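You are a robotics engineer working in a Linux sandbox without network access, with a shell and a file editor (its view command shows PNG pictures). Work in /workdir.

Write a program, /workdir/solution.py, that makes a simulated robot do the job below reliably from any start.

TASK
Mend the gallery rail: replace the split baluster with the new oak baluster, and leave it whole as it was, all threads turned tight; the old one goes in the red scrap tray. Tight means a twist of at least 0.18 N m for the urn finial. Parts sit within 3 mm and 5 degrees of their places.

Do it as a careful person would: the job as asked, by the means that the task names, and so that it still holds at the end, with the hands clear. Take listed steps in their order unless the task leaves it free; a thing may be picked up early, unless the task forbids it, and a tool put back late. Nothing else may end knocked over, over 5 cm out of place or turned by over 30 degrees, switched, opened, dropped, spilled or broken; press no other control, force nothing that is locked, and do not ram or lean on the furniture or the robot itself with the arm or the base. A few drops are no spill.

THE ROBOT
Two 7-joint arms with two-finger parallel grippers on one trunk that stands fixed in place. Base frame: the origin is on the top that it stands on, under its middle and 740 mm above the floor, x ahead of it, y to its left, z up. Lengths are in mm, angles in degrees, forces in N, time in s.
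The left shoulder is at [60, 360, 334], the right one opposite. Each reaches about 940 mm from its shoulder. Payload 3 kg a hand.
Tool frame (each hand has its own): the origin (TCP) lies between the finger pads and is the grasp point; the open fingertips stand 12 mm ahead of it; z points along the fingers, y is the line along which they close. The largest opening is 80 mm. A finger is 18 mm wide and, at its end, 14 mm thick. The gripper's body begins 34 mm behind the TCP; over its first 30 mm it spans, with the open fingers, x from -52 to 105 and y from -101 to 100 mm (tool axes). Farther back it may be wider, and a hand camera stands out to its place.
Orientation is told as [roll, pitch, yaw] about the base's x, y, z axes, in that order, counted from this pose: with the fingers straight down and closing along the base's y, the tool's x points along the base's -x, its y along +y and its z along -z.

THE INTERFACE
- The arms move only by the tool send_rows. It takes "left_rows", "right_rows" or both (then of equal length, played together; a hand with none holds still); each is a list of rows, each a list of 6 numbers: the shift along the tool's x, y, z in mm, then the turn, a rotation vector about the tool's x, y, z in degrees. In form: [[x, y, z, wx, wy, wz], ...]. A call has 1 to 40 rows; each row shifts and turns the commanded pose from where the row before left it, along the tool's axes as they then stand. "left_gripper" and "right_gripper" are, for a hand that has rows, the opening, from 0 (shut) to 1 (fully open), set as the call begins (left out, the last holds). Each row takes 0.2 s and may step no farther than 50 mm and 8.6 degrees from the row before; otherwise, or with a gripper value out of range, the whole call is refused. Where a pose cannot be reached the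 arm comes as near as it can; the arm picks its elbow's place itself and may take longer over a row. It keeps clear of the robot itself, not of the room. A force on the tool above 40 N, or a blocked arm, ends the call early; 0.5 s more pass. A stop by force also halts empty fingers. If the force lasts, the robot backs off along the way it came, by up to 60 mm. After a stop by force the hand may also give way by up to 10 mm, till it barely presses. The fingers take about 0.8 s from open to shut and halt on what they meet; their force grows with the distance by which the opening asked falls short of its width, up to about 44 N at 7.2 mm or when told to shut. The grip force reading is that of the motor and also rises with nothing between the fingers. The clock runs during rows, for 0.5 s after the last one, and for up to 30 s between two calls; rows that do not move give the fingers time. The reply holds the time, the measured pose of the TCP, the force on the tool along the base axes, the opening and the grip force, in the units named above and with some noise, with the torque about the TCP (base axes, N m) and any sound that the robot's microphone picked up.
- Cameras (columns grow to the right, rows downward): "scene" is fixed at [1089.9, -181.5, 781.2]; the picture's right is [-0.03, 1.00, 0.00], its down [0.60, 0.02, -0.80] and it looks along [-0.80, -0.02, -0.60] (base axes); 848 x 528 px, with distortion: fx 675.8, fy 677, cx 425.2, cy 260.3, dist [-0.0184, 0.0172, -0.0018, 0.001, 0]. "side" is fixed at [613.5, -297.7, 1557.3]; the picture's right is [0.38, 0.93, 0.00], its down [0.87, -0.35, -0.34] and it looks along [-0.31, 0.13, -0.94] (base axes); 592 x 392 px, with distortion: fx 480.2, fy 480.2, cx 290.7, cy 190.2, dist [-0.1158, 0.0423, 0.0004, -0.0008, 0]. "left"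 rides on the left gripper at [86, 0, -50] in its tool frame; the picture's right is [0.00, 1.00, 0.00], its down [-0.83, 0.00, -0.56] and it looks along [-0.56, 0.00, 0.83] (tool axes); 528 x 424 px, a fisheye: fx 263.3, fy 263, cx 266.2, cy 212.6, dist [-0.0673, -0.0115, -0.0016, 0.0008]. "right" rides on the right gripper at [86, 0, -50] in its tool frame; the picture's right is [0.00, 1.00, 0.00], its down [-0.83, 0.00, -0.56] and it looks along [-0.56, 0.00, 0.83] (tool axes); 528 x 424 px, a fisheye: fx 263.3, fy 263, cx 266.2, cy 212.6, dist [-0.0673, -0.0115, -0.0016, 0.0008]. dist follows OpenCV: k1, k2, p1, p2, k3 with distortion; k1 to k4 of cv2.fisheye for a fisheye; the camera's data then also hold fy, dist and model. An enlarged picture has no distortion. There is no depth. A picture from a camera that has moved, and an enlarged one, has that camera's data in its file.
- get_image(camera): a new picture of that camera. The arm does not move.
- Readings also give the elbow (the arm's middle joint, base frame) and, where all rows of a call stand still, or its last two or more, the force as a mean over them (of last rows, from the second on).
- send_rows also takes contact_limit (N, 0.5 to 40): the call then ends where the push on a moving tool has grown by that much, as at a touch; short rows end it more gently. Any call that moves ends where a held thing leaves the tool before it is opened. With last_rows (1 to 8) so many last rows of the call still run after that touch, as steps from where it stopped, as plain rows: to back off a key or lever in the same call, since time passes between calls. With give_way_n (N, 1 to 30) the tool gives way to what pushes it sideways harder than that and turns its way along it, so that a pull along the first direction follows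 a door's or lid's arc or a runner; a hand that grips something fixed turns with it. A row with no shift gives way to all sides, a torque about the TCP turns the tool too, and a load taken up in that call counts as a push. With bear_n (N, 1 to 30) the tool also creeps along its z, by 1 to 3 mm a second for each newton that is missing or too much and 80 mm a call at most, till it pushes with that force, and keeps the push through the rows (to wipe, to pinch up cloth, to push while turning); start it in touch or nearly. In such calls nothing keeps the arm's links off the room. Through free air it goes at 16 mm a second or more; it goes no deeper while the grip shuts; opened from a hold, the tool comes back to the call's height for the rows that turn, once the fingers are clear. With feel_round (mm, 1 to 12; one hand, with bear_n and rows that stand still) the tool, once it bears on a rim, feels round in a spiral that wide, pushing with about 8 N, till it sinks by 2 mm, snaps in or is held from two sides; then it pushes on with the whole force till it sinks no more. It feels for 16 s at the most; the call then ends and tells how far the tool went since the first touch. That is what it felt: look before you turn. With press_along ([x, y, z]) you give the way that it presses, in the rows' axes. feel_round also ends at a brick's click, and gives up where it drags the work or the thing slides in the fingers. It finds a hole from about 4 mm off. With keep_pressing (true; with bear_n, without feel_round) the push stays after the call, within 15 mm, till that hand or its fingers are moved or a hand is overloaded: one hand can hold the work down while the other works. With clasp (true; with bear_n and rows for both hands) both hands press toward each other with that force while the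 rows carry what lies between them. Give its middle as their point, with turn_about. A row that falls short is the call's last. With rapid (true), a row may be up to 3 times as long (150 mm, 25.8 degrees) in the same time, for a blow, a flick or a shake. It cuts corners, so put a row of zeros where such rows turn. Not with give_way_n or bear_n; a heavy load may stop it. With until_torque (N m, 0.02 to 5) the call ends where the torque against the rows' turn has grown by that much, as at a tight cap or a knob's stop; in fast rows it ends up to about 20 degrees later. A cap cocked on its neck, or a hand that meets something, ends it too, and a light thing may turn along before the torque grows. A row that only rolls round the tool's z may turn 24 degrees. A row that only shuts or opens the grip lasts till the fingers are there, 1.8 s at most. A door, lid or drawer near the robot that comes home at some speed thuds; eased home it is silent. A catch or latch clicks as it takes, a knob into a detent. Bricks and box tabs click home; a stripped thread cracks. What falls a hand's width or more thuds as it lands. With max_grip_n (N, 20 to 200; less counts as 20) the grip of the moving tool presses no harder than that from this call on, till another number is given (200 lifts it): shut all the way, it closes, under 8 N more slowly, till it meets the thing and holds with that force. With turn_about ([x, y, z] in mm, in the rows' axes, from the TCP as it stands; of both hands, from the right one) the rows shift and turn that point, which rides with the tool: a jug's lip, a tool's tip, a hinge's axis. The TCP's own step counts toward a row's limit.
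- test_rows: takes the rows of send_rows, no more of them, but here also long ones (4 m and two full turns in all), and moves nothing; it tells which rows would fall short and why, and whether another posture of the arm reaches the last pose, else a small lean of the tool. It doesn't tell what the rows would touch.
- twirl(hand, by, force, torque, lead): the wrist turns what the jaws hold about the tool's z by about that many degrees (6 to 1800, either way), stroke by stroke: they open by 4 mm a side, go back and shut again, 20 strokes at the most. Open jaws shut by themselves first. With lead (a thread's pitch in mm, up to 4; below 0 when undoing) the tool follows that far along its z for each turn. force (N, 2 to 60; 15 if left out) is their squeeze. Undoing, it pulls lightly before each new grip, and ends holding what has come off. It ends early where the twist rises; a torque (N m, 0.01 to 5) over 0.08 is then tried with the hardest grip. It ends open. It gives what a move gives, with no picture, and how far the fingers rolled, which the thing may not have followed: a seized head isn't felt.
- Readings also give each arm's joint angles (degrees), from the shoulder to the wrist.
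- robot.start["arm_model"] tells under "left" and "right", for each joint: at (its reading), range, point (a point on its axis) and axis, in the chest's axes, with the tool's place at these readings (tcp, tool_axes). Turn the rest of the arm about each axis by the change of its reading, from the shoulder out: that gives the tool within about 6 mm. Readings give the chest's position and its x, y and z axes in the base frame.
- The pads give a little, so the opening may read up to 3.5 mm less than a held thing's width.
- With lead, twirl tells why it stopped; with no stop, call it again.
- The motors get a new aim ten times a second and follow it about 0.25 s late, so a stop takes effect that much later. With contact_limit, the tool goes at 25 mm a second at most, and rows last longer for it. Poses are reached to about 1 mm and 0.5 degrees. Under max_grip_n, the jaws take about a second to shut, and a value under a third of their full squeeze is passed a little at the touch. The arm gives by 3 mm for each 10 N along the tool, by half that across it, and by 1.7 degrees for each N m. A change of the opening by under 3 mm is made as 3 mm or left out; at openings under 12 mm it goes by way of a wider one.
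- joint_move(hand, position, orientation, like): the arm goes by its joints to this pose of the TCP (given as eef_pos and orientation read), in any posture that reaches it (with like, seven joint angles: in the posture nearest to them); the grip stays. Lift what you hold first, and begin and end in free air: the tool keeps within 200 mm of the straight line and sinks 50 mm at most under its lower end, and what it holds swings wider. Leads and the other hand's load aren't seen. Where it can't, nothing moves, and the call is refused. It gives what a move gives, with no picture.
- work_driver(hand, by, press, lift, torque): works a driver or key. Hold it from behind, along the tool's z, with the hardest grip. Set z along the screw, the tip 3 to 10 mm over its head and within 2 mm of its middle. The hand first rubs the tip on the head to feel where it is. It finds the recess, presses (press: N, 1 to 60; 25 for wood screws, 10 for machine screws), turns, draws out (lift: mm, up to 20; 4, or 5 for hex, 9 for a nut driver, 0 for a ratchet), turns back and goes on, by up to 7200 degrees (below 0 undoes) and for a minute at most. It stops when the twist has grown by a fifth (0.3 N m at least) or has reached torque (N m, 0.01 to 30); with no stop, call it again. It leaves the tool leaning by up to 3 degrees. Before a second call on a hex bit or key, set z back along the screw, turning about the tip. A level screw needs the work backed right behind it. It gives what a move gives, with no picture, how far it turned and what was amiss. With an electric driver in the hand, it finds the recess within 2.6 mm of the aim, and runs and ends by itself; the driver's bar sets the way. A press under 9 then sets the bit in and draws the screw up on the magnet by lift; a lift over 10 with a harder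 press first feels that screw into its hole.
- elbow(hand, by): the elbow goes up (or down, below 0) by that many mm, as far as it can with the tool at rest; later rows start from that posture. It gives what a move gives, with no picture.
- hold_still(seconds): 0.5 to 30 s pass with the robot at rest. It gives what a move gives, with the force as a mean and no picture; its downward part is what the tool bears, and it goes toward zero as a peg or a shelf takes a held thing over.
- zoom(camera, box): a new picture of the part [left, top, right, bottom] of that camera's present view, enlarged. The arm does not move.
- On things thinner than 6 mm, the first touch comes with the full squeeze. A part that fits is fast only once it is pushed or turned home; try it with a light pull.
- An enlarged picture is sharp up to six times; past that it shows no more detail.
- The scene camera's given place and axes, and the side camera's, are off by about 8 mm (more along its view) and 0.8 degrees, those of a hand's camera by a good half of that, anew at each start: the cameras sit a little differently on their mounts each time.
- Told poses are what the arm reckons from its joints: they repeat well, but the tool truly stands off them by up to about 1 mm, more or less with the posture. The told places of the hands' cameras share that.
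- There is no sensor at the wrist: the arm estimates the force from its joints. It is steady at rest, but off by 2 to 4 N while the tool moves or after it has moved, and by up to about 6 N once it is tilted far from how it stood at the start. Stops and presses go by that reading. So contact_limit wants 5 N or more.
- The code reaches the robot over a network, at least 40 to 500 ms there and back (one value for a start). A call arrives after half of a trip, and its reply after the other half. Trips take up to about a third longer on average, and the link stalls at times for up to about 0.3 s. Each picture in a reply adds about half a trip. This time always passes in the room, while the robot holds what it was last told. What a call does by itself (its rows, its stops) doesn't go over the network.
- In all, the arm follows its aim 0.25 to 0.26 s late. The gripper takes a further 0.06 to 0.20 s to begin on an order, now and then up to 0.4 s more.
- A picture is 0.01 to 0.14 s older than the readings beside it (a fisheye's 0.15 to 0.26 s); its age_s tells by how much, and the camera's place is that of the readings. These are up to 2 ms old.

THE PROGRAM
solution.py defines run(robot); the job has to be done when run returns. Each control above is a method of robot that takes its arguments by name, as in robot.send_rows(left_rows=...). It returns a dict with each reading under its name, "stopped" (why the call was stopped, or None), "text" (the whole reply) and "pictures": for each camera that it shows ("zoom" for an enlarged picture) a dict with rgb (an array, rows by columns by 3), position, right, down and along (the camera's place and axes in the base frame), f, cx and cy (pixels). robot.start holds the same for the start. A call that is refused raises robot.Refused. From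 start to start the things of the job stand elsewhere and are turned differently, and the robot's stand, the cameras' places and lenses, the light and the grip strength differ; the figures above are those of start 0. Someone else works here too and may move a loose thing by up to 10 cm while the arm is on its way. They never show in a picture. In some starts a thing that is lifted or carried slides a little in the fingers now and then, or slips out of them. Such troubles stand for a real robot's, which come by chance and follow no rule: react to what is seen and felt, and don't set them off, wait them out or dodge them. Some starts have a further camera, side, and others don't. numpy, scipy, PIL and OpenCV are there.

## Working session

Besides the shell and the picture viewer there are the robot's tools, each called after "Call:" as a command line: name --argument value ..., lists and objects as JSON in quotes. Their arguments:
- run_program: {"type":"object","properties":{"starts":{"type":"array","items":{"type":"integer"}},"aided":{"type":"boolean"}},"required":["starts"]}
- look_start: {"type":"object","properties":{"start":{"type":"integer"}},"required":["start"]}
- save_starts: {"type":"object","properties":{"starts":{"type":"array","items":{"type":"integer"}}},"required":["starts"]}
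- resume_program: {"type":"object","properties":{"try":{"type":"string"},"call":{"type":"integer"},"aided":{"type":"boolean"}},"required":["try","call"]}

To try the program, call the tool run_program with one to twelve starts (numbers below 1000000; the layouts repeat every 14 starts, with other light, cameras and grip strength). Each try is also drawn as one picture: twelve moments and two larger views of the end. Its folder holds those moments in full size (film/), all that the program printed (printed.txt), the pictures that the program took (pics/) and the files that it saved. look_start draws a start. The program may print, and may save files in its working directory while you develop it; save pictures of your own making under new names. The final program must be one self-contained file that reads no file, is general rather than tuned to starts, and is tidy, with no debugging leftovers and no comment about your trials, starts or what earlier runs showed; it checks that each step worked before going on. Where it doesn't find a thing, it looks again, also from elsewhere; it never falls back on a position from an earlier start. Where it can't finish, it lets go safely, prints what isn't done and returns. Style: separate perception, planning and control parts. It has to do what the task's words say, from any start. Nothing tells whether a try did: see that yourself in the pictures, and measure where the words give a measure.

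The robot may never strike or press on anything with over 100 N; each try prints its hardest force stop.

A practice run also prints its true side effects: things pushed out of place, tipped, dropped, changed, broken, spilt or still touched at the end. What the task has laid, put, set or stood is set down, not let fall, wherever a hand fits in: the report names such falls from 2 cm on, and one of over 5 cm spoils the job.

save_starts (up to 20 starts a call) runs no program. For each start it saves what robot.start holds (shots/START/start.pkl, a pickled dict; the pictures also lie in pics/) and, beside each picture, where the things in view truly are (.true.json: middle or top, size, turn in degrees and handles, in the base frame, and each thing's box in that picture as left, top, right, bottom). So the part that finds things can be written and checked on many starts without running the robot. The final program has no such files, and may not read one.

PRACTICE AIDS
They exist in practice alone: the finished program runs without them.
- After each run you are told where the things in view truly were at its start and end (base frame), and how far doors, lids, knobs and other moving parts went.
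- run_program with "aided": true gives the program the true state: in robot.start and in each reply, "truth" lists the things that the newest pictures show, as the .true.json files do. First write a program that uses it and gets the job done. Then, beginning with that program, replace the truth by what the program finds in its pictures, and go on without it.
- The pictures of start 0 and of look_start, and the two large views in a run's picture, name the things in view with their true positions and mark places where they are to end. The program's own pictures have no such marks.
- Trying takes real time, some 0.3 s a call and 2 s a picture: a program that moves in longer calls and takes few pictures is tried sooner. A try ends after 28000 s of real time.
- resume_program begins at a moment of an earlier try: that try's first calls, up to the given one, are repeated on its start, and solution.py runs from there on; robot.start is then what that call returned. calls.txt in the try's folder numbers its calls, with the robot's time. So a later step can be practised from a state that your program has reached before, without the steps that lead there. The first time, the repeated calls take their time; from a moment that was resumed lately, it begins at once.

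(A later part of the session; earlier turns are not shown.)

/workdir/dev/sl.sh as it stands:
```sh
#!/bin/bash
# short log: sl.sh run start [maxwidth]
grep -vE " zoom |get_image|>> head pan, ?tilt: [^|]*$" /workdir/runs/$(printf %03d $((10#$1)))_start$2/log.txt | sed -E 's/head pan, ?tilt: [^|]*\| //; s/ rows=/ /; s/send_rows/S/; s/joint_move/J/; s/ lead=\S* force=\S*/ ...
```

```bash
cd /workdir; cat src/30_arm.py; sed -n 1,214p src/10_models.py | grep -vE '^\s*$' | head -200
```

```text
# =============================================================================
# Planning: the robot's shape and free ways for it
# =============================================================================

FULL_OPENING = 80.0
HAND_BODY = Boxes.spanning((-22, 22, -101, 101, -60, -34), (-32, 32, -101, 101, -112, -60),
                           (-52, -20, -20, 20, -80, -40), (66, 106, -20, 20, -76, -36),
                           (30, 80, -8, 8, -108, -58))
MAST = (np.array([[-15 - 0.2 * (z - 100), 0, z] for z in range(100, 900, 30)]
                 + [[x, 0, 75] for x in (-70, -25, 15, 45)] + [[0, 0, 15], [-130, 0, 930]], float),
        np.array([29.0] * 27 + [36] * 4 + [55, 140]))
FIXED_SPHERES = 4     # an arm's first spheres never move
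TRUNK_SPHERES = 12    # foot, shoulder and upper arm, which its own wrist can meet
WRIST_SPHERES = 21    # the spheres from here on belong to the wrist


def hand_boxes(opening):
    y = opening / 2
    fingers = [(-9.5, 9.5, side * (y + inner), side * (y + outer), z0, z1)
               for side in (-1, 1)
               for inner, outer, z0, z1 in ((0, 15, -6, 12.5), (3, 26, -34, -6))]
    return HAND_BODY + Boxes.spanning(*fingers)


class Arm:
    """Kinematics and collision spheres of one arm, for many postures at once.

    refused: postures to which the robot would not go; trails: roundabout ways that were found lately
    """

    def __init__(self, name, model, chest):
        self.name = name
        self.home = np.array(model["at"])
        self.low, self.high = np.array(model["range"]).T
        self.points = apply(chest, model["point"])
        self.axes = unit(np.array(model["axis"]) @ chest[:3, :3].T)
        self.cross = np.array([np.cross(np.eye(3), axis) for axis in self.axes])
        self.tool = chest @ pose(model["tcp"], Rotation.from_matrix(np.transpose(model["tool_axes"])).as_matrix())
        self.foot = self.points[0] * [1, 1, 0]
        self.mirror = -np.sign(self.foot[1])
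        self.q = self.home.copy()
        self.refused = np.zeros((0, 7))
        self.trails = deque(maxlen=8)

    def chain(self, q):
        """Points and axes of the joints, and the tool's pose."""
        angle = np.radians(np.atleast_2d(q) - self.home)[..., None, None]
        R, t = np.tile(np.eye(3), (len(angle), 1, 1)), 0.0
        points, axes = [], []
        for i, K in enumerate(self.cross):
            points.append(R @ self.points[i] + t)
            axes.append(R @ self.axes[i])
            R = R @ (np.eye(3) + np.sin(angle[:, i]) * K + (1 - np.cos(angle[:, i])) * (K @ K))
            t = points[-1] - R @ self.points[i]
        T = np.tile(np.eye(4), (len(angle), 1, 1))
        T[:, :3, :3], T[:, :3, 3] = R, t
        return np.stack(points, 1), np.stack(axes, 1), T @ self.tool

    def tool_at(self, q):
        return self.chain(q)[2]

    def slack(self, q):
        """How far the joints are from their ends."""
        return np.minimum(q - self.low, self.high - q).min(-1)

    def may_reach(self, poses):
        """A quick test by the distance from the shoulder to the point above the hand."""
        span = np.linalg.norm([apply(T, -Z * 207) - self.points[1] for T in poses], axis=1)
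        return span.min() > 170 and span.max() < 800

    def solve(self, T, seeds, rounds=40):
        """Postures for the tool pose T, each by least motion from its seed, and which of them reach it."""
        q = np.array(seeds, float, ndmin=2)
        for _ in range(rounds):
            points, axes, tool = self.chain(q)
            spin = Rotation.from_matrix(T[:3, :3] @ tool[:, :3, :3].transpose(0, 2, 1)).as_rotvec()
            error = np.c_[(T[:3, 3] - tool[:, :3, 3]) / 300, spin]
            size = np.linalg.norm(error, axis=1)
            if size.max() < 1e-4:
                break
            J = np.concatenate([np.cross(axes, tool[:, None, :3, 3] - points) / 300, axes], 2)
            H = J.transpose(0, 2, 1) @ J + (1e-5 + 0.05 * size ** 2)[:, None, None] * np.eye(6)
            q = np.clip(q + np.degrees(J @ np.linalg.solve(H, error[..., None]))[..., 0], self.low, self.high)
        return q, size < 1e-3

    def spheres(self, q):
        """Centres and radii of spheres that cover the links, and the tool's pose."""
        points, axes, tool = self.chain(q)
        S, E, W = points[:, 1], points[:, 3], points[:, 4]
        a2, a4, a6 = (self.mirror * axes[:, i] for i in (1, 3, 5))
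        upper = unit(points[:, 2] - S)
        fore = axes[:, 4] * np.sign((axes[:, 4] * (W - E)).sum(1))[:, None]
        tcp, z = tool[:, :3, 3], tool[:, :3, 2]
        cover = [(S - Z * 305 - X * 75, 85), (S - Z * 305, 88), (S - Z * 230, 65), (S - Z * 170, 58),
                 (S - Z * 115 - a2 * 15, 58), (S - Z * 60 - a2 * 40, 58), (S - a2 * 72, 58), (S, 60),
                 (S + a2 * 72, 58), (S + upper * 60 + a2 * 40, 58), (S + upper * 115 + a2 * 15, 58),
                 (S + upper * 170, 58), (S + upper * 225, 58), ((S + upper * 225 + E) / 2 - a4 * 25, 58),
                 (E - a4 * 52, 57), (E, 57), (E + a4 * 52, 57), ((E + W - fore * 300) / 2 + a4 * 20, 58),
                 (W - fore * 285, 58), (W - fore * 230, 58), (W - fore * 175 + a6 * 45, 45),
                 (W - fore * 130 + a6 * 75, 36), (W - fore * 85 + a6 * 85, 36), (W - fore * 40 + a6 * 80, 42),
                 (W + a6 * 75, 50), (W + a6 * 15, 52), ((W + tcp - z * 207) / 2, 52)]
        cover += [(tcp - z * back, 48) for back in (270, 240, 205, 170, 135)]
        return np.stack([c for c, _ in cover], 1), np.array([r for _, r in cover], float), tool

    def hull(self, q):
        """Spheres round the whole arm and its hand in one posture."""
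        centres, radii, tool = self.spheres(q)
        hand = [(0, y, -72) for y in (-75, -25, 25, 75)] + [(80, 0, -60), (0, -35, -10), (0, 35, -10)]
        return np.r_[centres[0], apply(tool[0], hand)], np.r_[radii, [56] * 4, [38] * 3]

    def rest_posture(self, towards):
        """Hand high, the shoulder square to a point and the upper arm leaning away from it."""
        bearing = np.clip(heading(towards - self.foot), -125, 125)
        return np.array([bearing * self.axes[0, 2], -28, 0, 62, 0, 110, -45.0])


Reach = namedtuple("Reach", "postures score")
LINK_MARGIN = 14.0
TRAVEL_MARGIN = 25.0
JOINT_MARGIN = 2.5


class Planner:
    """Finds postures and ways that keep clear of the robot and of what stands on the table."""

    def __init__(self, arms, scene):
        self.arms, self.scene = arms, scene
        self.random = np.random.default_rng(0)

    def other(self, arm):
        return next(a for a in self.arms.values() if a is not arm)

    def rest_posture(self, arm):
        return arm.rest_posture(self.scene.nearest_work(arm.foot))

    def hand_gap(self, poses, boxes, skip=()):
        """Free room between boxes that ride on the tool and the things on the table."""
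        return boxes.gap(np.asarray(poses), self.scene.obstacles(skip))

    def gaps(self, arm, q, boxes, skip=(), other_rests=False):
        """Free room round the links, and round the hand, in each posture. It counts less near a refused one."""
        centres, radii, tool = arm.spheres(q)
        other = self.other(arm)
        fixed, fixed_radii = (np.concatenate(pair) for pair in zip(
            MAST, other.hull(self.rest_posture(other) if other_rests else other.q)))
        moving, r = centres[:, FIXED_SPHERES:], radii[FIXED_SPHERES:]
        trunk, trunk_radii = centres[:, :TRUNK_SPHERES], radii[:TRUNK_SPHERES]
        wrist, wrist_radii = centres[:, WRIST_SPHERES:], radii[WRIST_SPHERES:]
        square = (moving ** 2).sum(-1)[..., None] + (fixed ** 2).sum(-1) - 2 * moving @ fixed.T
        link = np.minimum.reduce([
            (np.sqrt(np.maximum(square, 0)) - r[:, None] - fixed_radii).min((1, 2)),
            (np.linalg.norm(wrist[:, :, None] - trunk[:, None], axis=-1)
             - wrist_radii[:, None] - trunk_radii).min((1, 2)),
            (wrist[..., 2] - wrist_radii).min(1)])
        if len(arm.refused):
            alike = np.abs((tool[:, None] - arm.tool_at(arm.refused)) * [80, 80, 80, 1]).max((2, 3)) < 25
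            link -= 7 * (alike.sum(1) + (np.abs(np.atleast_2d(q)[:, None] - arm.refused)[..., :6].max(2) < 10).sum(1))
        solids = self.scene.obstacles(skip)
        if len(solids.half):
            link = np.minimum(link, (solids.distance(wrist[:, 2:]) - wrist_radii[2:, None]).min((1, 2)))
        near = np.concatenate([centres[:, :WRIST_SPHERES], np.broadcast_to(fixed, (len(tool),) + fixed.shape)], 1)
        near = (near - tool[:, None, :3, 3]) @ tool[:, :3, :3]
        room = boxes.distance(near) - np.r_[radii[:WRIST_SPHERES], fixed_radii][:, None]
        return np.minimum(link, room.min((1, 2))), boxes.gap(tool, solids)

    def reaches(self, arm, path, opening, skip=(), margin=4.0, near=None, load=Boxes(), loaded_from=0, spare=0.0):
        """Runs of postures along a path that the tool follows on straight lines, the best first.

        The load is in the hand from that pose of the path on. The links keep that much spare room.
        """
        boxes = hand_boxes(opening)
        if boxes.lowest(np.array(path)).min() < 0.5 or not arm.may_reach(path):
            return []
        legs = [[path[0]]] + [interpolate(a, b, 45, 15) for a, b in zip(path, path[1:])]
        steps, marks = np.concatenate(legs), np.cumsum([len(leg) for leg in legs]) - 1
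        hand_room = self.hand_gap(steps, boxes, skip).min()
        if hand_room < margin or self.scene.within_room(steps[:, :3, 3]).min() < 0:
            return []
        near = arm.q if near is None else near
        track = self.tracks(arm, steps, near)
        if not len(track):
            return []
        room = self.least_room(arm, track, boxes, skip)
        if len(load.half):
            room = np.minimum(room, self.least_room(arm, track[:, marks[loaded_from]:], load, skip))
        elbow = arm.chain(track[:, -1])[0][:, 3, 2]
        score = (np.interp(room, [LINK_MARGIN, 26, 45], [-2, -0.4, 0]) + np.minimum(arm.slack(track).min(1), 15) / 15
                 + min(hand_room, 20) / 20 + np.minimum(elbow, 600) / 200 - np.abs(track[:, 0] - near).mean(1) / 150 - 5)
        return [Reach(track[i, marks], score[i]) for i in np.argsort(-score)
                if room[i] >= max(margin, LINK_MARGIN + spare) and elbow[i] > 400 + 2 * spare]

    def tracks(self, arm, steps, near):
        """Runs of postures that follow the steps by least motion, each from another start."""
        seeds = self.random.uniform([-60, -70, -90, 60, -120, 0, -200], [60, 70, 90, 170, 120, 150, 110], (60, 7))
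        seeds[:, 0] += heading(steps[0][:3, 3] - arm.foot) * arm.axes[0, 2]
        q, reached = arm.solve(steps[0], np.r_[[near], np.clip(seeds, arm.low, arm.high)], 25)
        track = q[reached][:, None]
        for T in steps[1:]:
            if len(track):
                q, reached = arm.solve(T, track[:, -1], 8)
                reached &= np.abs(q - track[:, -1]).max(1) < 30
                track = np.concatenate([track, q[:, None]], 1)[reached]
        return track[(arm.slack(track) > JOINT_MARGIN).all(1)]

    def least_room(self, arm, tracks, boxes, skip):
        return self.gaps(arm, tracks.reshape(-1, 7), boxes, skip, True)[0].reshape(len(tracks), -1).min(1)

    def roll_ranges(self, arm, postures, opening, skip):
        """How far the tool can roll, backwards and forwards, from each of several postures at one pose."""
        T, boxes, ends = arm.tool_at(postures[0])[0], hand_boxes(opening), np.zeros((len(postures), 2))
        for side, step in enumerate((-6, 6)):
            q, index, roll = np.array(postures), np.arange(len(postures)), 0
            while len(q) and abs(roll) < 150:
                roll += step
                q, reached = arm.solve(T @ turn(Z, roll), q, 6)
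                link, hand = self.gaps(arm, q, boxes, skip, True)
                going = reached & (arm.slack(q) > 2 * JOINT_MARGIN) & (link > LINK_MARGIN) & (hand > 4)
                q, index = q[going], index[going]
                ends[index, side] = roll
        return ends

    def route(self, arm, start, goal, opening, load=Boxes(), skip=(), other_rests=False, attempts=2500):
        """Postures between which the arm can move straight by its joints, the last being the goal.

        A load stays low, over the table and about as upright as at the ends.
        """
        boxes = hand_boxes(opening) + load

        def measures(q):
            link, hand = self.gaps(arm, q, boxes, skip, other_rests)
            points, _, tool = arm.chain(q)
            rows = [link, hand, boxes.lowest(tool), points[:, 3, 2], self.scene.within_room(tool[:, :3, 3])]
            if len(load.half):
                rows += [self.scene.table.depth(tool[:, :3, 3]), -tool[:, 2, 2] * 100, -tool[:, 2, 3]]
            return np.transpose(rows)

        ends = measures(np.array([start, goal])).min(0)
        wanted = np.array([TRAVEL_MARGIN, TRAVEL_MARGIN, 70, 450, 0, 40, 85, -380][:len(ends)])
        least = np.minimum(wanted, ends - np.array([1, 1, 5, 30, 20, 10, 12, 40][:len(ends)]))

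        def free(a, b, ease=0):
            count = int(np.abs(b - a).max() / 2) + 2
            return (measures(np.linspace(a, b, count)) >= least - ease).all()

        if free(start, goal):
            return [goal]
        known = ([start, *trail[::sense], goal] for trail in reversed(arm.trails) for sense in (1, -1))
        way = (next((way for way in known if all(free(a, b, 5) for a, b in zip(way, way[1:]))), None)
               or self.search(arm, start, goal, free, len(load.half) > 0, attempts))
        for _ in range(40):
            i, j = np.sort(self.random.choice(len(way) - 1, 2, replace=len(way) < 3))
            a, b = (way[k] + self.random.uniform() * (way[k + 1] - way[k]) for k in (i, j))
            if i < j and free(a, b):
                way = way[:i + 1] + [a, b] + way[j + 1:]
        short = [way[0]]
        while len(way) > 1:
            way = way[next((j for j in range(len(way) - 1, 1, -1) if free(way[0], way[j])), 1):]
            short.append(way[0])
        arm.trails.append(short)
        return short[1:]

    def carrying(self, arm, q, like):
        """A posture near q that holds a load low, and tilted as in the posture like."""
        T, model = arm.tool_at([q, like])
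        axes = rotation(Z * (heading(T[:3, 1]) - heading(model[:3, 1]))) @ model[:3, :3]
        return arm.solve(pose((*T[:2, 3], self.random.uniform(150, 350)), axes), q, 10)[0][0]

    def search(self, arm, start, goal, free, loaded, attempts):
        """Grows a tree of free moves from each end until the two meet."""
        trees = [([start], [None]), ([goal], [None])]

        def grow(tree, target):
            nodes, parents = tree
            index = int(np.argmin(np.linalg.norm(np.array(nodes) - target, axis=1)))
            for _ in range(8):
                gap = np.linalg.norm(target - nodes[index])
                step = nodes[index] + (target - nodes[index]) * min(1, 20 / max(gap, 1e-9))
                if not free(nodes[index], step):
                    break
                nodes.append(step)
                parents.append(index)
                index = len(nodes) - 1
                if gap <= 20:
                    return index, True
            return index, False

        def branch(tree, index):
            return [] if index is None else branch(tree, tree[1][index]) + [tree[0][index]]

        for attempt in range(attempts):
            this, that = trees[attempt % 2], trees[1 - attempt % 2]
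            middle = start + (goal - start) * self.random.uniform()
            target = np.clip(middle + self.random.normal(0, 15 + attempt / 25, 7), arm.low + 2, arm.high - 2)
            if loaded:
                target = self.carrying(arm, target, (start, goal)[attempt % 2])
            tip, _ = grow(this, target)
            joint, met = grow(that, this[0][tip])
            if met:
                way = branch(this, tip) + branch(that, joint)[-2::-1]
                return way[::-1] if attempt % 2 else way
        raise NoWay("no free way for the arm")
# =============================================================================
# Part models
# =============================================================================
FACETS = 28
EDGE_SPACING = 1.5
class Shape:
    """A rigid body of convex pieces, with points spread along its edges.
    edges:  point, direction and the normals of the two faces that meet there
    planes: the faces of each piece; bounds: a sphere round each piece
    """
    def __init__(self, edges=(), planes=(), bounds=()):
        self.edges = np.reshape(edges, (-1, 4, 3))
        self.planes = np.reshape(planes, (-1, FACETS + 2, 4))
        self.bounds = np.reshape(bounds, (-1, 4))
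    def __add__(self, other):
        return Shape(np.r_[self.edges, other.edges], np.r_[self.planes, other.planes],
                     np.r_[self.bounds, other.bounds])
    def at(self, T):
        edges = self.edges @ T[:3, :3].T
        edges[:, 0] += T[:3, 3]
        return Shape(edges, self.planes @ inverse(T), np.c_[apply(T, self.bounds[:, :3]), self.bounds[:, 3]])
    def blank(self):
        """The same body as a mere obstacle to the view."""
        return Shape((), self.planes, self.bounds)
    def hides(self, eye, points):
        """Which of the points lie behind or inside a piece."""
        if len(points) > 2000:
            return np.concatenate([self.hides(eye, some) for some in np.array_split(points, len(points) // 1500 + 1)])
        length = np.linalg.norm(points - eye, axis=1)
        rays, centres = (points - eye) / length[:, None], self.bounds[:, :3] - eye
        aside = (centres ** 2).sum(1) - (rays @ centres.T) ** 2
        ray, piece = np.nonzero(aside < self.bounds[:, 3] ** 2)
        height = (self.planes @ np.r_[eye, 1] + 0.08)[piece]
        slope = np.einsum("npi,ni->np", self.planes[piece, :, :3], rays[ray])
        meet = -height / np.where(np.abs(slope) < 1e-9, 1e-9, slope)
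        enter = np.where(slope <= -1e-9, meet, 0).max(1)
        leave = np.minimum(np.where(slope > -1e-9, meet, np.inf).min(1), length[ray])
        hidden = np.zeros(len(points), bool)
        hidden[ray[enter < leave]] = True
        return hidden
def edge_points(start, end, normal_a, normal_b):
    start, end, normal_a, normal_b = (np.reshape(v, (-1, 3)) for v in (start, end, normal_a, normal_b))
    counts = np.ceil(np.linalg.norm(end - start, axis=1) / EDGE_SPACING).astype(int)
    index = np.repeat(np.arange(len(counts)), counts)
    share = (np.arange(len(index)) - np.repeat(np.cumsum(counts) - counts, counts) + 0.5) / counts[index]
    way = (end - start)[index]
    return np.stack([start[index] + way * share[:, None], unit(way), normal_a[index], normal_b[index]], 1)
def loft(rings):
    """The solid through polygons that follow each other along z, each running anticlockwise."""
    rings = np.array(rings, float)
    ahead = np.roll(rings, -1, 1)
    sides = unit(np.cross(ahead[1:] - rings[:-1], rings[1:] - ahead[:-1]))
    cap = np.broadcast_to(Z, sides[:1].shape)
    edges = np.r_[edge_points(rings, ahead, np.r_[-cap, sides], np.r_[sides, cap]),
                  edge_points(rings[:-1], rings[1:], sides, np.roll(sides, 1, 1))]
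    planes, bounds = [], []
    for low, high, normals in zip(rings, rings[1:], sides):
        if high[0, 2] > low[0, 2]:
            corners = np.r_[low, high]
            normals = np.resize(np.r_[normals, [Z, -Z]], (FACETS + 2, 3))
            planes.append(np.c_[normals, -(normals @ corners.T).max(1)])
            bounds.append(np.r_[corners.mean(0), np.linalg.norm(corners - corners.mean(0), axis=1).max()])
    return Shape(edges, planes, bounds)
def circle(radius, z):
    angle = np.arange(FACETS) * 2 * np.pi / FACETS
    return np.c_[radius * np.cos(angle), radius * np.sin(angle), np.full(FACETS, z)]
def rectangle(x, y, z):
    return np.array([(x, y, z), (-x, y, z), (-x, -y, z), (x, -y, z)], float)
def turned(*profile):
    return loft([circle(radius, z) for radius, z in profile])
def moulded(stretch, *profile):
    """A block with this profile of half widths and heights all round, and longer along x by stretch each way."""
    return loft([rectangle(half + stretch, half, z) for half, z in profile])
def hole(rim):
    """The rim of a hole in a top face."""
    ahead = np.roll(rim, -1, 0)
    return Shape(edge_points(rim, ahead, np.broadcast_to(Z, rim.shape), unit(np.cross(Z, ahead - rim))))
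def in_a_row(shape, places):
    return sum((shape.at(flat_pose(x, 0)) for x in places), Shape())
def solid(boxes, grown=0.0):
    return sum((loft([rectangle(*half[:2], z) for z in (-half[2], half[2])]).at(pose(centre, axes))
                for centre, axes, half in zip(boxes.centre, boxes.axes, boxes.half + grown)), Shape()).blank()
MORTISES = (-112.0, -56.0, 0.0, 56.0, 112.0)
STUDS = (-168.0, 168.0)
BASE_TOP, POST_TOP, STUD_TOP = 30.0, 150.0, 189.0
BALUSTER_SEAT, TOP_RAIL_SEAT, FINIAL_SEAT = 19.0, 164.0, 182.0
TRAY_FLOOR = 4.0
THREAD_PITCH, THREAD_LENGTH = 1.0, 6.3
TABLE_SIZE, TABLE_TINT = (1200, 720), np.array([-0.35, -0.01])
STUD = turned((2.9, POST_TOP), (2.9, STUD_TOP - 0.9), (2.05, STUD_TOP))
POST_SECTION = [(20, -17), (20, 17), (17, 20), (-17, 20), (-20, 17), (-20, -17), (-17, -20), (17, -20)]
FRAME = (moulded(166, (33.9, 0), (33.9, 25.6), (30.1, BASE_TOP))
         + in_a_row(hole(rectangle(7.3, 7.3, BASE_TOP)), MORTISES)
         + in_a_row(loft([[(x, y, z) for x, y in POST_SECTION] for z in (BASE_TOP, POST_TOP)]) + STUD, STUDS))
BALUSTER = (moulded(0, (5.4, 0), (7, 1.6), (7, 11)) + moulded(0, (11, 11), (11, 29), (9, 31.4))
            + turned((7.5, 31.4), (10, 33), (10, 35.5), (5.8, 39.1), (9, 44.3), (10.6, 52), (10.2, 60), (7.8, 73),
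                     (6, 87.5), (5, 101), (8.6, 102.6), (8.6, 105.1), (6, 106.5), (8.4, 113))
            + moulded(0, (9, 113), (11, 115), (11, 131)) + moulded(0, (7, 131), (7, 140.4), (5.4, 142)))
SUB_RAIL = (moulded(170, (19.1, 0), (20, 0.9), (20, 13.1), (19.1, 14)) + in_a_row(hole(rectangle(7.3, 7.3, 14)), MORTISES)
            + in_a_row(hole(circle(3.55, 14)), STUDS))
TOP_RAIL = (moulded(171.5, (23, 0), (25.55, 2.6), (25.6, 12), (23.3, 16.2), (20.6, 18))
            + in_a_row(hole(circle(3.55, 18)), STUDS))
FINIAL = turned((14.9, 0), (14.9, 3.9), (7.7, 8.7), (8.6, 12.2), (11.85, 14.9), (15.9, 19.9), (17.45, 26.75),
                (17.35, 33.9), (14.5, 37.7), (15.75, 39.95), (4.05, 48.15), (5.15, 51.9), (1.95, 55.9))
TRAY = moulded(30, (60, 0), (60, 30)) + hole(rectangle(86, 56, 30))
# A way to rest on a top: the length, width and height that the part then has, and its pose, centred and along x.
Resting = namedtuple("Resting", "size pose")
Kind = namedtuple("Kind", "name shape boxes colour restings")
def either_way(size, T):
    return [Resting(size, T), Resting(size, turn(Z, 180) @ T)]
def resting_sizes(kind):
    """A kind's resting poses, by the size that it has in them."""
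    return {size: [resting.pose for resting in kind.restings if resting.size == size] for size, _ in kind.restings}
FRAME_KIND = Kind("frame", FRAME,
                  Boxes.spanning((-200, 200, -34, 34, 0, BASE_TOP),
                                 *[(x - 20, x + 20, -20, 20, BASE_TOP, POST_TOP) for x in STUDS],
                                 *[(x - 3, x + 3, -3, 3, POST_TOP, STUD_TOP) for x in STUDS]),
                  "wood", [])
BALUSTER_KIND = Kind("baluster", BALUSTER, Boxes.spanning((-11, 11, -11, 11, 11, 131), (-7, 7, -7, 7, 0, 142)),
                     "wood", either_way((138, 18, 14), pose((-71, 0, 11), rotation(Y * 90))))
SUB_RAIL_KIND = Kind("sub rail", SUB_RAIL, Boxes.spanning((-190, 190, -20, 20, 0, 14)),
                     "wood", [Resting((380, 40, 10), pose())])
TOP_RAIL_KIND = Kind("top rail", TOP_RAIL, Boxes.spanning((-197, 197, -25.5, 25.5, 0, 18)),
                     "wood", [Resting((394, 51, 12), pose())])
FINIAL_KIND = Kind("finial", FINIAL, Boxes.spanning((-17, 17, -17, 17, 0, 56)),
                   "wood", [Resting((32, 32, 28), pose()),
                            *either_way((50, 30, 18), pose((-28, 0, 17.4), rotation(Y * 90)))])
TRAY_KIND = Kind("tray", TRAY,
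                 Boxes.spanning((-90, 90, -60, -56, 0, 30), (-90, 90, 56, 60, 0, 30),
                                (-90, -86, -60, 60, 0, 30), (86, 90, -60, 60, 0, 30)),
                 "red", [Resting((180, 120, 20), pose())])
class Place:
    """A pose on the table, or one relative to whatever bears it: the frame, the tray or a hand."""
    def __init__(self, offset=None, base=None):
        self.put(offset, base)
    def put(self, offset, base=None):
        self.offset, self.base = offset, base
    @property
    def pose(self):
        return self.offset if self.base is None else self.base.pose @ self.offset
class Part(Place):
    """A thing of the job. Its offset is None until it has first been seen.
    lost:   it is no longer where it was last known to be
    astray: it is on the frame, but not properly in its seat
    tight:  its thread has been turned tight
    """
    def __init__(self, name, kind, seat=None):
        super().__init__()
        self.name, self.kind, self.seat = name, kind, seat
        self.lost, self.astray, self.tight = seat is None, False, False
    @property
    def middle(self):
        return apply(self.pose, self.kind.boxes.centre.mean(0))
    def put(self, offset, base=None):
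        self.offset, self.base, self.lost = offset, base, False
    def lose(self):
        """Notes that it has to be looked for."""
        self.put(self.pose)
        self.lost = True
    def note(self, T):
        """Notes where it has been seen, on whatever bears it."""
        self.put(T if self.base is None else inverse(self.base.pose) @ T, self.base)
```

```bash
cd /workdir; cat dev/wrap.py dev/x10.py dev/ed.py; dev/sl.sh 29 27 170 | grep -n -E "twirl|Step|Setback" | head -70
```

```text
# ---------------- dev wrapper ----------------
import time as _time, pickle as _pickle, os as _os, sys as _sys
np.set_printoptions(suppress=True,linewidth=220,precision=2)
_T0=_time.time()
_LOG=open('log.txt','w',buffering=1)
_print=print
def log(*a): _print(*a,file=_LOG)
class Spy:
    def __init__(s,r,n=0): s.r=r; s.start=r.start; s.Refused=r.Refused; s.n=n; s.truth={}; s.last=r.start
    def __getattr__(s,name):
        f=getattr(s.r,name)
        def g(**kw):
            t=_time.time(); s.n+=1
            try: r=f(**kw)
            except s.Refused as e: log(f'#{s.n}',name,'REFUSED',e,kw); raise
            h=kw.get('hand') or kw.get('camera') or ('left' if 'left_rows' in kw else 'right')
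            k={a.replace(h+'_',''):(b if 'rows' not in a else f'{len(b)}:{np.sum(b,0).round(1).tolist()}') for a,b in kw.items() if a not in('hand','camera','position','orientation','like')}
            o=f"#{s.n} {_time.time()-_T0:.0f}s {name} {h[0]} {' '.join(f'{a}={b}' for a,b in k.items())}"
            if h+'_eef_pos' in r:
                s.last=r
                o+=f" t={r['time_s']} p={r[h+'_eef_pos']} o={r[h+'_orientation']} F={r[h+'_contact_force']} M={r[h+'_moment']} w={r[h+'_gripper_width']}/{r[h+'_grip_force']}".replace(', ',',')
                if 'like' in kw: o+=f" q={np.round(r[h+'_joint angles']).astype(int).tolist()} dq={np.abs(np.array(r[h+'_joint angles'])-kw['like']).max():.0f}".replace(', ',',')
                extra=[l for l in r['text'].split('\n') if not l.startswith(('left_','right_','time_s','chest')) and 'joints allow' not in l]
                if extra: o+='\n     >> '+' | '.join(extra)
            log(o)
            if 'truth' in r and name in('get_image','zoom'):
                new=[f"{t['name'][:9]}{[int(v) for v in t['centre']]}/{t['yaw']:.0f}/{t['tilt']:.0f}".replace(' ','') for t in r['truth'] if 'centre' in t and 'yaw' in t]
                ch=[x for x in new if x not in s.truth]
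                for x in new: s.truth[x]=1
                if ch: log('     TRUTH',' '.join(ch))
            return r
        return g
_fit_pose=fit_pose
_FITS=[0]
def overlay(view,shape,others=Shape()):
    im=(255*(view.rgb/255.)**.7).astype('u1')
    e=view.visible_edges(shape,others,600)
    for u,v in view.project(e[:,0])[0]: cv2.circle(im,(int(round(u*16)),int(round(v*16))),8,(0,255,0),-1,cv2.LINE_AA,4)
    return cv2.copyMakeBorder(im,0,max(0,528-im.shape[0]),0,0,cv2.BORDER_CONSTANT)[:528]
def fit_pose(views,shape,guess,spread,others=Shape(),pivot=None):
    f=_fit_pose(views,shape,guess,spread,others,pivot); _FITS[0]+=1
    pv=guess if pivot is None else pivot
    log(f"   fit{_FITS[0]} {_sys._getframe(1).f_code.co_name} d={untwist(inverse(pv)@f.pose@inverse(guess)@pv)} at={f.pose[:3,3]} yaw={heading(f.pose[:3,0]):.2f} m={f.match:.2f} n={f.count} sd={np.sqrt(np.diag(np.linalg.inv(f.information+np.diag(np.array(spread,float)**-2))))}")
    if views: cv2.imwrite(f'fit{_FITS[0]:03d}.jpg',np.hstack([overlay(v,shape.at(f.pose),others) for v in views[:4]])[...,::-1])
    return f
_solve_mount=solve_mount
def solve_mount(s):
    r=_solve_mount(s); log('   MOUNT',untwist(inverse(CAMERA_ON_TOOL)@r[0]),'frame',untwist(r[1])); return r
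_Trouble_init=Trouble.__init__
def _ti(s,*a): _Trouble_init(s,*a); log('   TROUBLE',*a)
Trouble.__init__=_ti
def _link(job): return job.body.hands['left'].link
def save(job,name):
    link=_link(job); spy=link.robot; link.robot=None
    for v in job.scout.views+[h.first_view for h in job.body.hands.values()]: v.__dict__.pop('logarithm',None); v.__dict__.pop('tints',None)
    keep=job.scout.views
    if name!='explored': job.scout.views=[]
    class P(_pickle.Pickler):
        def persistent_id(s,o):
            if isinstance(o,type) and globals().get(o.__name__) is o and o.__name__ not in('Rotation',): return o.__name__
            if isinstance(o,Kind): return next(k for k,v in globals().items() if v is o and k.endswith('_KIND'))
    link.readings.pop('pictures',None)
    with open(f'state_{spy.n:04d}_{name}.pkl','wb') as f: P(f).dump(job)
    job.scout.views=keep
    link.robot=spy; log('=== SAVED',spy.n,name)
def load(robot,pattern):
    import glob
    path=glob.glob(pattern)[0]
    class U(_pickle.Unpickler):
        def persistent_load(s,k): return globals()[k]
    job=U(open(path,'rb')).load(); _link(job).robot=Spy(robot,int(_os.path.basename(path).split('_')[1]))
    if not isinstance(job.setbacks,list): job.setbacks=[]
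    return job
def print(*a): _print(*a); log('###',f'{_time.time()-_T0:.0f}s cpu={_time.process_time():.0f}',*a)
_next_step=Job.next_step
def _ns(job):
    step=_next_step(job)
    if job.scene.split is not None:
        save(job,'explored' if not getattr(job,'_ex',0) else (step[0] if step else 'done').replace(' ','-')); job._ex=1
    return step
Job.next_step=_ns
_transfer=Dispatcher.transfer
def _tr(s,part,goals):
    t0=_time.process_time(); t=_transfer(s,part,goals); P=t.drop.place.pose
    log(f'   PLAN {part.name} {t.arm.name} scores {t.pick.score:.1f} {t.drop.score:.1f} to {apply(P,part.kind.boxes.centre.mean(0))} yaw {heading(level_with(part,P)[:3,0]):.0f} cpu {_time.process_time()-t0:.0f}'); return t
Dispatcher.transfer=_tr
_mh=Scout.measure_held
def _m(s,hand,part):
    o=part.offset; _mh(s,hand,part); g=min(handling(part).grasps,key=lambda g:np.abs(untwist(part.offset@g)).sum())
    log('   HELD',part.name,'change',untwist(part.offset@inverse(o)),'vs nominal',untwist(part.offset@g),'at',part.pose[:3,3])
Scout.measure_held=_m
_taped=Scout.taped
def _tp(s,part,views):
    r=_taped(s,part,views); log('   TAPE',round(r,2)); return r
Scout.taped=_tp
def run(robot):
    global MOST_SETBACKS
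    MOST_SETBACKS=6
    def off(p):
        r=_link(load(robot,p)).readings
        return sum(np.abs(np.array(r[h+'_eef_pos'])-robot.start[h+'_eef_pos']).sum() for h in HANDS)+abs(r['time_s']-robot.start['time_s'])/100
    best=min(STATES,key=off); print('state',best,off(best))
    job=load(robot,best); job.work(); job.finish()
def sub(f,a,b,n=1):
    f='/workdir/src/'+f if not f.startswith('/') else f
    s=open(f).read(); assert s.count(a)>=1,(f,a); open(f,'w').write(s.replace(a,b) if n==0 else s.replace(a,b,n))
def between(f,a,b,new):
    f='/workdir/src/'+f if not f.startswith('/') else f
    s=open(f).read(); i=s.index(a); j=s.index(b,i) if b else len(s); open(f,'w').write(s[:i]+new+s[j:])
3:### 284s cpu=1 Step: scrap the split baluster
45:### 323s cpu=13 Step: fit the new baluster
106:### 364s cpu=17 Step: fit the sub rail
161:### 412s cpu=22 Step: fit the top rail
243:### 475s cpu=26 Step: fit the finial
296:#656 532s twirl l by=72.0 torque=0.3 p=[28.4,-203,217.8] o=[-0.2,-0.1,-53] F=[-1.6,1,-1.5] M=[-0.21,-0.11,0.03] w=51.9/0.1
300:#659 543s twirl l by=72.0 torque=0.3 p=[28,-202.5,217.1] o=[-0.3,0.1,-53.3] F=[-1.3,1.5,-1] M=[-0.26,-0.22,0] w=52.6/0.2
304:#662 555s twirl l by=72.0 torque=0.3 p=[28.7,-203.3,217.8] o=[0,-0.2,-52.9] F=[-1.1,2.3,-1.1] M=[-0.34,-0.17,-0.1] w=52.8/0.1
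308:#665 565s twirl l by=72.0 torque=0.3 p=[28.3,-203.5,217.4] o=[-0.4,0.1,-53.2] F=[-0.6,1.6,-0.2] M=[-0.19,-0.04,0.02] w=51.9/0.1
312:#668 576s twirl l by=72.0 torque=0.3 p=[27.8,-202.5,217] o=[-0.2,-0.1,-52.8] F=[-1.6,1.2,-1.4] M=[-0.18,-0.35,-0.11] w=52.1/0.0
316:#671 586s twirl l by=72.0 torque=0.3 p=[27.4,-202.4,216.6] o=[-0.2,-0.2,-52.7] F=[-0.5,1.1,-0.7] M=[-0.22,-0.13,-0.03] w=51.9/0.0
320:#674 594s twirl l by=72.0 torque=0.3 p=[27.6,-202.9,216.3] o=[-0.2,-0.1,-53.1] F=[-1,1.3,-0.2] M=[-0.23,-0.08,0] w=52.6/0.2
324:#677 604s twirl l by=72.0 torque=0.3 p=[27.4,-202.5,216.1] o=[-0.4,0,-53.2] F=[-1.9,0.5,-0.8] M=[-0.15,-0.43,0.03] w=52.9/0.0
328:#680 613s twirl l by=72.0 torque=0.3 p=[27,-202.7,215.4] o=[0,0.2,-52.7] F=[-0.6,0,-0.1] M=[0.02,-0.16,0] w=52.1/0.0
332:#683 622s twirl l by=72.0 torque=0.3 p=[26.7,-202.3,216.1] o=[0.2,-0.1,-53.3] F=[-1.1,1.5,-0.9] M=[-0.26,-0.27,0.02] w=52.1/0.0
336:#686 633s twirl l by=72.0 torque=0.3 p=[26.2,-201.6,215.5] o=[-0.4,-0.3,-53] F=[-0.7,1.5,0.1] M=[-0.29,-0.17,0.07] w=51.9/0.1
340:#689 644s twirl l by=72.0 torque=0.3 p=[26.7,-201.8,215.1] o=[-0.3,0,-53] F=[-1.4,1.6,-1.2] M=[-0.24,-0.23,-0.02] w=52.6/0.0
344:#692 654s twirl l by=72.0 torque=0.3 p=[25.9,-201.8,214.7] o=[0,0.3,-52.9] F=[-0.6,1.4,0] M=[-0.24,-0.04,-0.05] w=52.8/0.0
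348:#695 663s twirl l by=72.0 torque=0.3 p=[25.9,-201.7,215.2] o=[0.1,-0.1,-53.2] F=[-1.8,1.5,-0.5] M=[-0.22,-0.31,-0.05] w=51.9/0.0
352:#698 671s twirl l by=72.0 torque=0.3 p=[26.2,-201.8,214.8] o=[0.1,-0.2,-53.1] F=[-0.8,2,-0.4] M=[-0.29,-0.12,0.01] w=52.1/0.0
356:#701 679s twirl l by=72.0 torque=0.3 p=[25.4,-201,214.5] o=[-0.2,-0.1,-52.8] F=[-2,1.1,-1.2] M=[-0.23,-0.32,0.03] w=51.9/0.1
360:#704 686s twirl l by=72.0 torque=0.3 p=[25.7,-200.5,214] o=[0.2,0.2,-53.1] F=[-1.5,0.6,-0.5] M=[-0.16,-0.23,-0.14] w=52.6/0.1
364:#707 693s twirl l by=72.0 torque=0.3 p=[26.1,-201.5,213.5] o=[0.4,-0.2,-53] F=[-1.4,-0.4,0.5] M=[-0.05,-0.38,-0.04] w=52.8/0.0
368:#710 700s twirl l by=72.0 torque=0.3 p=[26.2,-201.6,214.2] o=[-0.3,0.1,-53.2] F=[-1.6,1,0.3] M=[-0.1,-0.29,-0.01] w=52.1/0.1
372:#713 708s twirl l by=72.0 torque=0.3 p=[26.3,-201.5,213.6] o=[0.1,0.3,-53.1] F=[-0.7,0.8,-0.5] M=[-0.07,-0.09,-0.03] w=52.1/0.0
376:#716 716s twirl l by=72.0 torque=0.3 p=[26.8,-201.2,214] o=[0,0.3,-53.2] F=[-1.2,-0.4,0.1] M=[-0.02,-0.33,-0.2] w=51.9/0.1
380:#719 723s twirl l by=72.0 torque=0.3 p=[25.4,-201.5,212.6] o=[0.5,-0.3,-52.8] F=[-0.5,0.4,0] M=[-0.06,-0.18,0.01] w=52.6/0.1
384:#722 731s twirl l by=72.0 torque=0.3 p=[25.9,-201.1,213.8] o=[-0.3,0.2,-53.1] F=[-1.5,1.1,1.4] M=[-0.15,-0.29,0] w=52.8/0.1
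388:#725 738s twirl l by=72.0 torque=0.3 p=[25.8,-201,212.8] o=[0.1,-0.2,-52.8] F=[-0.6,0.3,0.1] M=[-0.21,-0.09,0.03] w=52.1/0.0
392:#728 746s twirl l by=72.0 torque=0.3 p=[26,-201.1,212.3] o=[0.1,-0.2,-53.3] F=[-1.5,0.9,-0.2] M=[-0.23,-0.3,-0.09] w=52.1/0.1
396:#731 753s twirl l by=72.0 torque=0.3 p=[26.2,-201.7,212.7] o=[-0.1,-0.1,-53.3] F=[-1,1.3,-0.4] M=[-0.2,-0.28,-0.05] w=51.9/0.0
400:#734 760s twirl l by=72.0 torque=0.3 p=[25.7,-202,212.3] o=[-0.1,-0.2,-53] F=[-0.8,2.5,0.6] M=[-0.32,-0.21,0] w=52.6/0.2
404:#737 767s twirl l by=72.0 torque=0.3 p=[26.1,-201.2,212.1] o=[-0.3,-0.2,-53] F=[-1.1,0.6,0] M=[-0.17,-0.28,0.11] w=51.9/0.2
408:#740 774s twirl l by=72.0 torque=0.3 p=[26.1,-200.5,212] o=[0.1,0,-53] F=[-1.2,0.6,0] M=[-0.13,-0.37,-0.06] w=52.1/0.1
412:#743 781s twirl l by=72.0 torque=0.3 p=[26.5,-200.6,211.2] o=[-0.1,-0.1,-59.6] F=[-1.6,1.4,0.2] M=[-0.21,-0.36,-0.03] w=51.9/0.1
449:### 799s cpu=36 Setback: the finial is not where it was
451:### 799s cpu=36 Step: find the finial
464:### 805s cpu=38 Step: tighten the finial
480:#801 821s twirl l by=96.0 torque=0.3 p=[24.2,-196.3,212.5] o=[0.9,0,-28.1] F=[-0.4,1,-0.1] M=[-0.1,-0.17,0.15] w=51.9/0.1
523:### 839s cpu=44 Setback: the finial is not where it was
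525:### 839s cpu=44 Step: find the finial
540:### 844s cpu=46 Step: tighten the finial
557:#868 861s twirl l by=102.0 torque=0.3 p=[21.7,-191.7,213.1] o=[0.1,0,-25.9] F=[-1.8,0.6,-1] M=[-0.12,-0.25,-0.02] w=51.5/0.0
600:### 881s cpu=51 Step: fit the finial
645:#947 914s twirl l by=150.0 torque=0.3 p=[274.4,30.7,217.7] o=[-0.2,0,-123.2] F=[-1.6,0.4,-1] M=[-0.11,-0.32,0.09] w=51.9/0.1
649:#950 919s twirl l by=150.0 torque=0.3 p=[274.3,30.3,217.6] o=[0,-0.1,-123.6] F=[-2.1,1.7,-0.2] M=[-0.2,-0.29,0.04] w=51.7/0.2
653:#953 924s twirl l by=150.0 torque=0.3 p=[274.7,31.1,217] o=[0,0.2,-123.6] F=[-1.3,0.4,-0.4] M=[-0.18,-0.32,-0.05] w=51.9/0.1
657:#956 930s twirl l by=150.0 torque=0.3 p=[274.8,31,216.7] o=[0.2,-0.1,-123.8] F=[-1.1,2.4,0.6] M=[-0.29,-0.19,0.07] w=51.8/0.0
661:#959 935s twirl l by=150.0 torque=0.3 p=[274.7,30.7,216.5] o=[-0.1,0,-123.8] F=[-2.3,0.5,0.1] M=[-0.08,-0.25,0.02] w=51.8/0.0
665:#962 940s twirl l by=150.0 torque=0.3 p=[274.7,30.9,215.6] o=[0,-0.4,-123.5] F=[-0.4,1.4,0.5] M=[-0.07,-0.13,0.05] w=52.1/0.1
669:#965 946s twirl l by=150.0 torque=0.3 p=[274.8,30.6,215.7] o=[0.1,0,-123.8] F=[-1.8,1,-1.2] M=[-0.14,-0.41,0.06] w=51.7/0.0
673:#968 951s twirl l by=150.0 torque=0.3 p=[274.6,30.5,214.9] o=[0.2,0,-123.8] F=[-1.4,1,0.4] M=[-0.08,-0.36,0.11] w=51.9/0.1
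677:#971 956s twirl l by=150.0 torque=0.3 p=[275,31.2,215.1] o=[0.2,0,-123.6] F=[-1.3,0.9,-0.7] M=[-0.1,-0.24,-0.04] w=52.1/0.0
681:#974 962s twirl l by=150.0 torque=0.3 p=[274.4,30.1,214] o=[0,0,-123.8] F=[-1.5,1.1,0] M=[-0.03,-0.24,0.16] w=51.8/0.0
685:#977 968s twirl l by=150.0 torque=0.3 p=[274.7,30.8,213.7] o=[-0.2,-0.3,-123.7] F=[-1.3,1.3,0.2] M=[-0.09,-0.21,0.06] w=51.9/0.1
689:#980 973s twirl l by=150.0 torque=0.3 p=[274.3,30.2,213.4] o=[0,0,-123.9] F=[-1.7,1.4,-0.1] M=[-0.18,-0.35,-0.01] w=51.9/0.0
693:#983 979s twirl l by=150.0 torque=0.3 p=[274.5,30.3,212.7] o=[0,-0.1,-123.7] F=[-1.8,0.7,1.5] M=[-0.12,-0.24,-0.01] w=51.8/0.1
697:#986 984s twirl l by=150.0 torque=0.3 p=[274.4,30.1,212.5] o=[-0.3,0,-123.8] F=[-1.7,0.2,-0.1] M=[0.02,-0.16,0.06] w=51.9/0.1
701:#989 992s twirl l by=150.0 torque=0.3 p=[274.2,30.1,211.8] o=[0,-0.2,7.1] F=[-1.7,0.3,-0.9] M=[-0.09,-0.26,0.06] w=52.8/0.1
720:### 1000s cpu=61 Step: check the result
744:### 1010s cpu=65 Step: take off the finial
754:### 1046s cpu=93 Setback: the gallery base is not where it was
756:### 1046s cpu=93 Step: find the gallery base
792:### 1065s cpu=100 Step: take off the finial
874:### 1172s cpu=126 Setback: the left arm was stopped: stopped (left hand): the held thing left the tool
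878:### 1172s cpu=126 Step: find the finial
1123:### 1317s cpu=187 Setback: the finial was not found
1125:### 1317s cpu=187 Step: find the finial
1385:### 1450s cpu=241 Setback: the finial was not found
```

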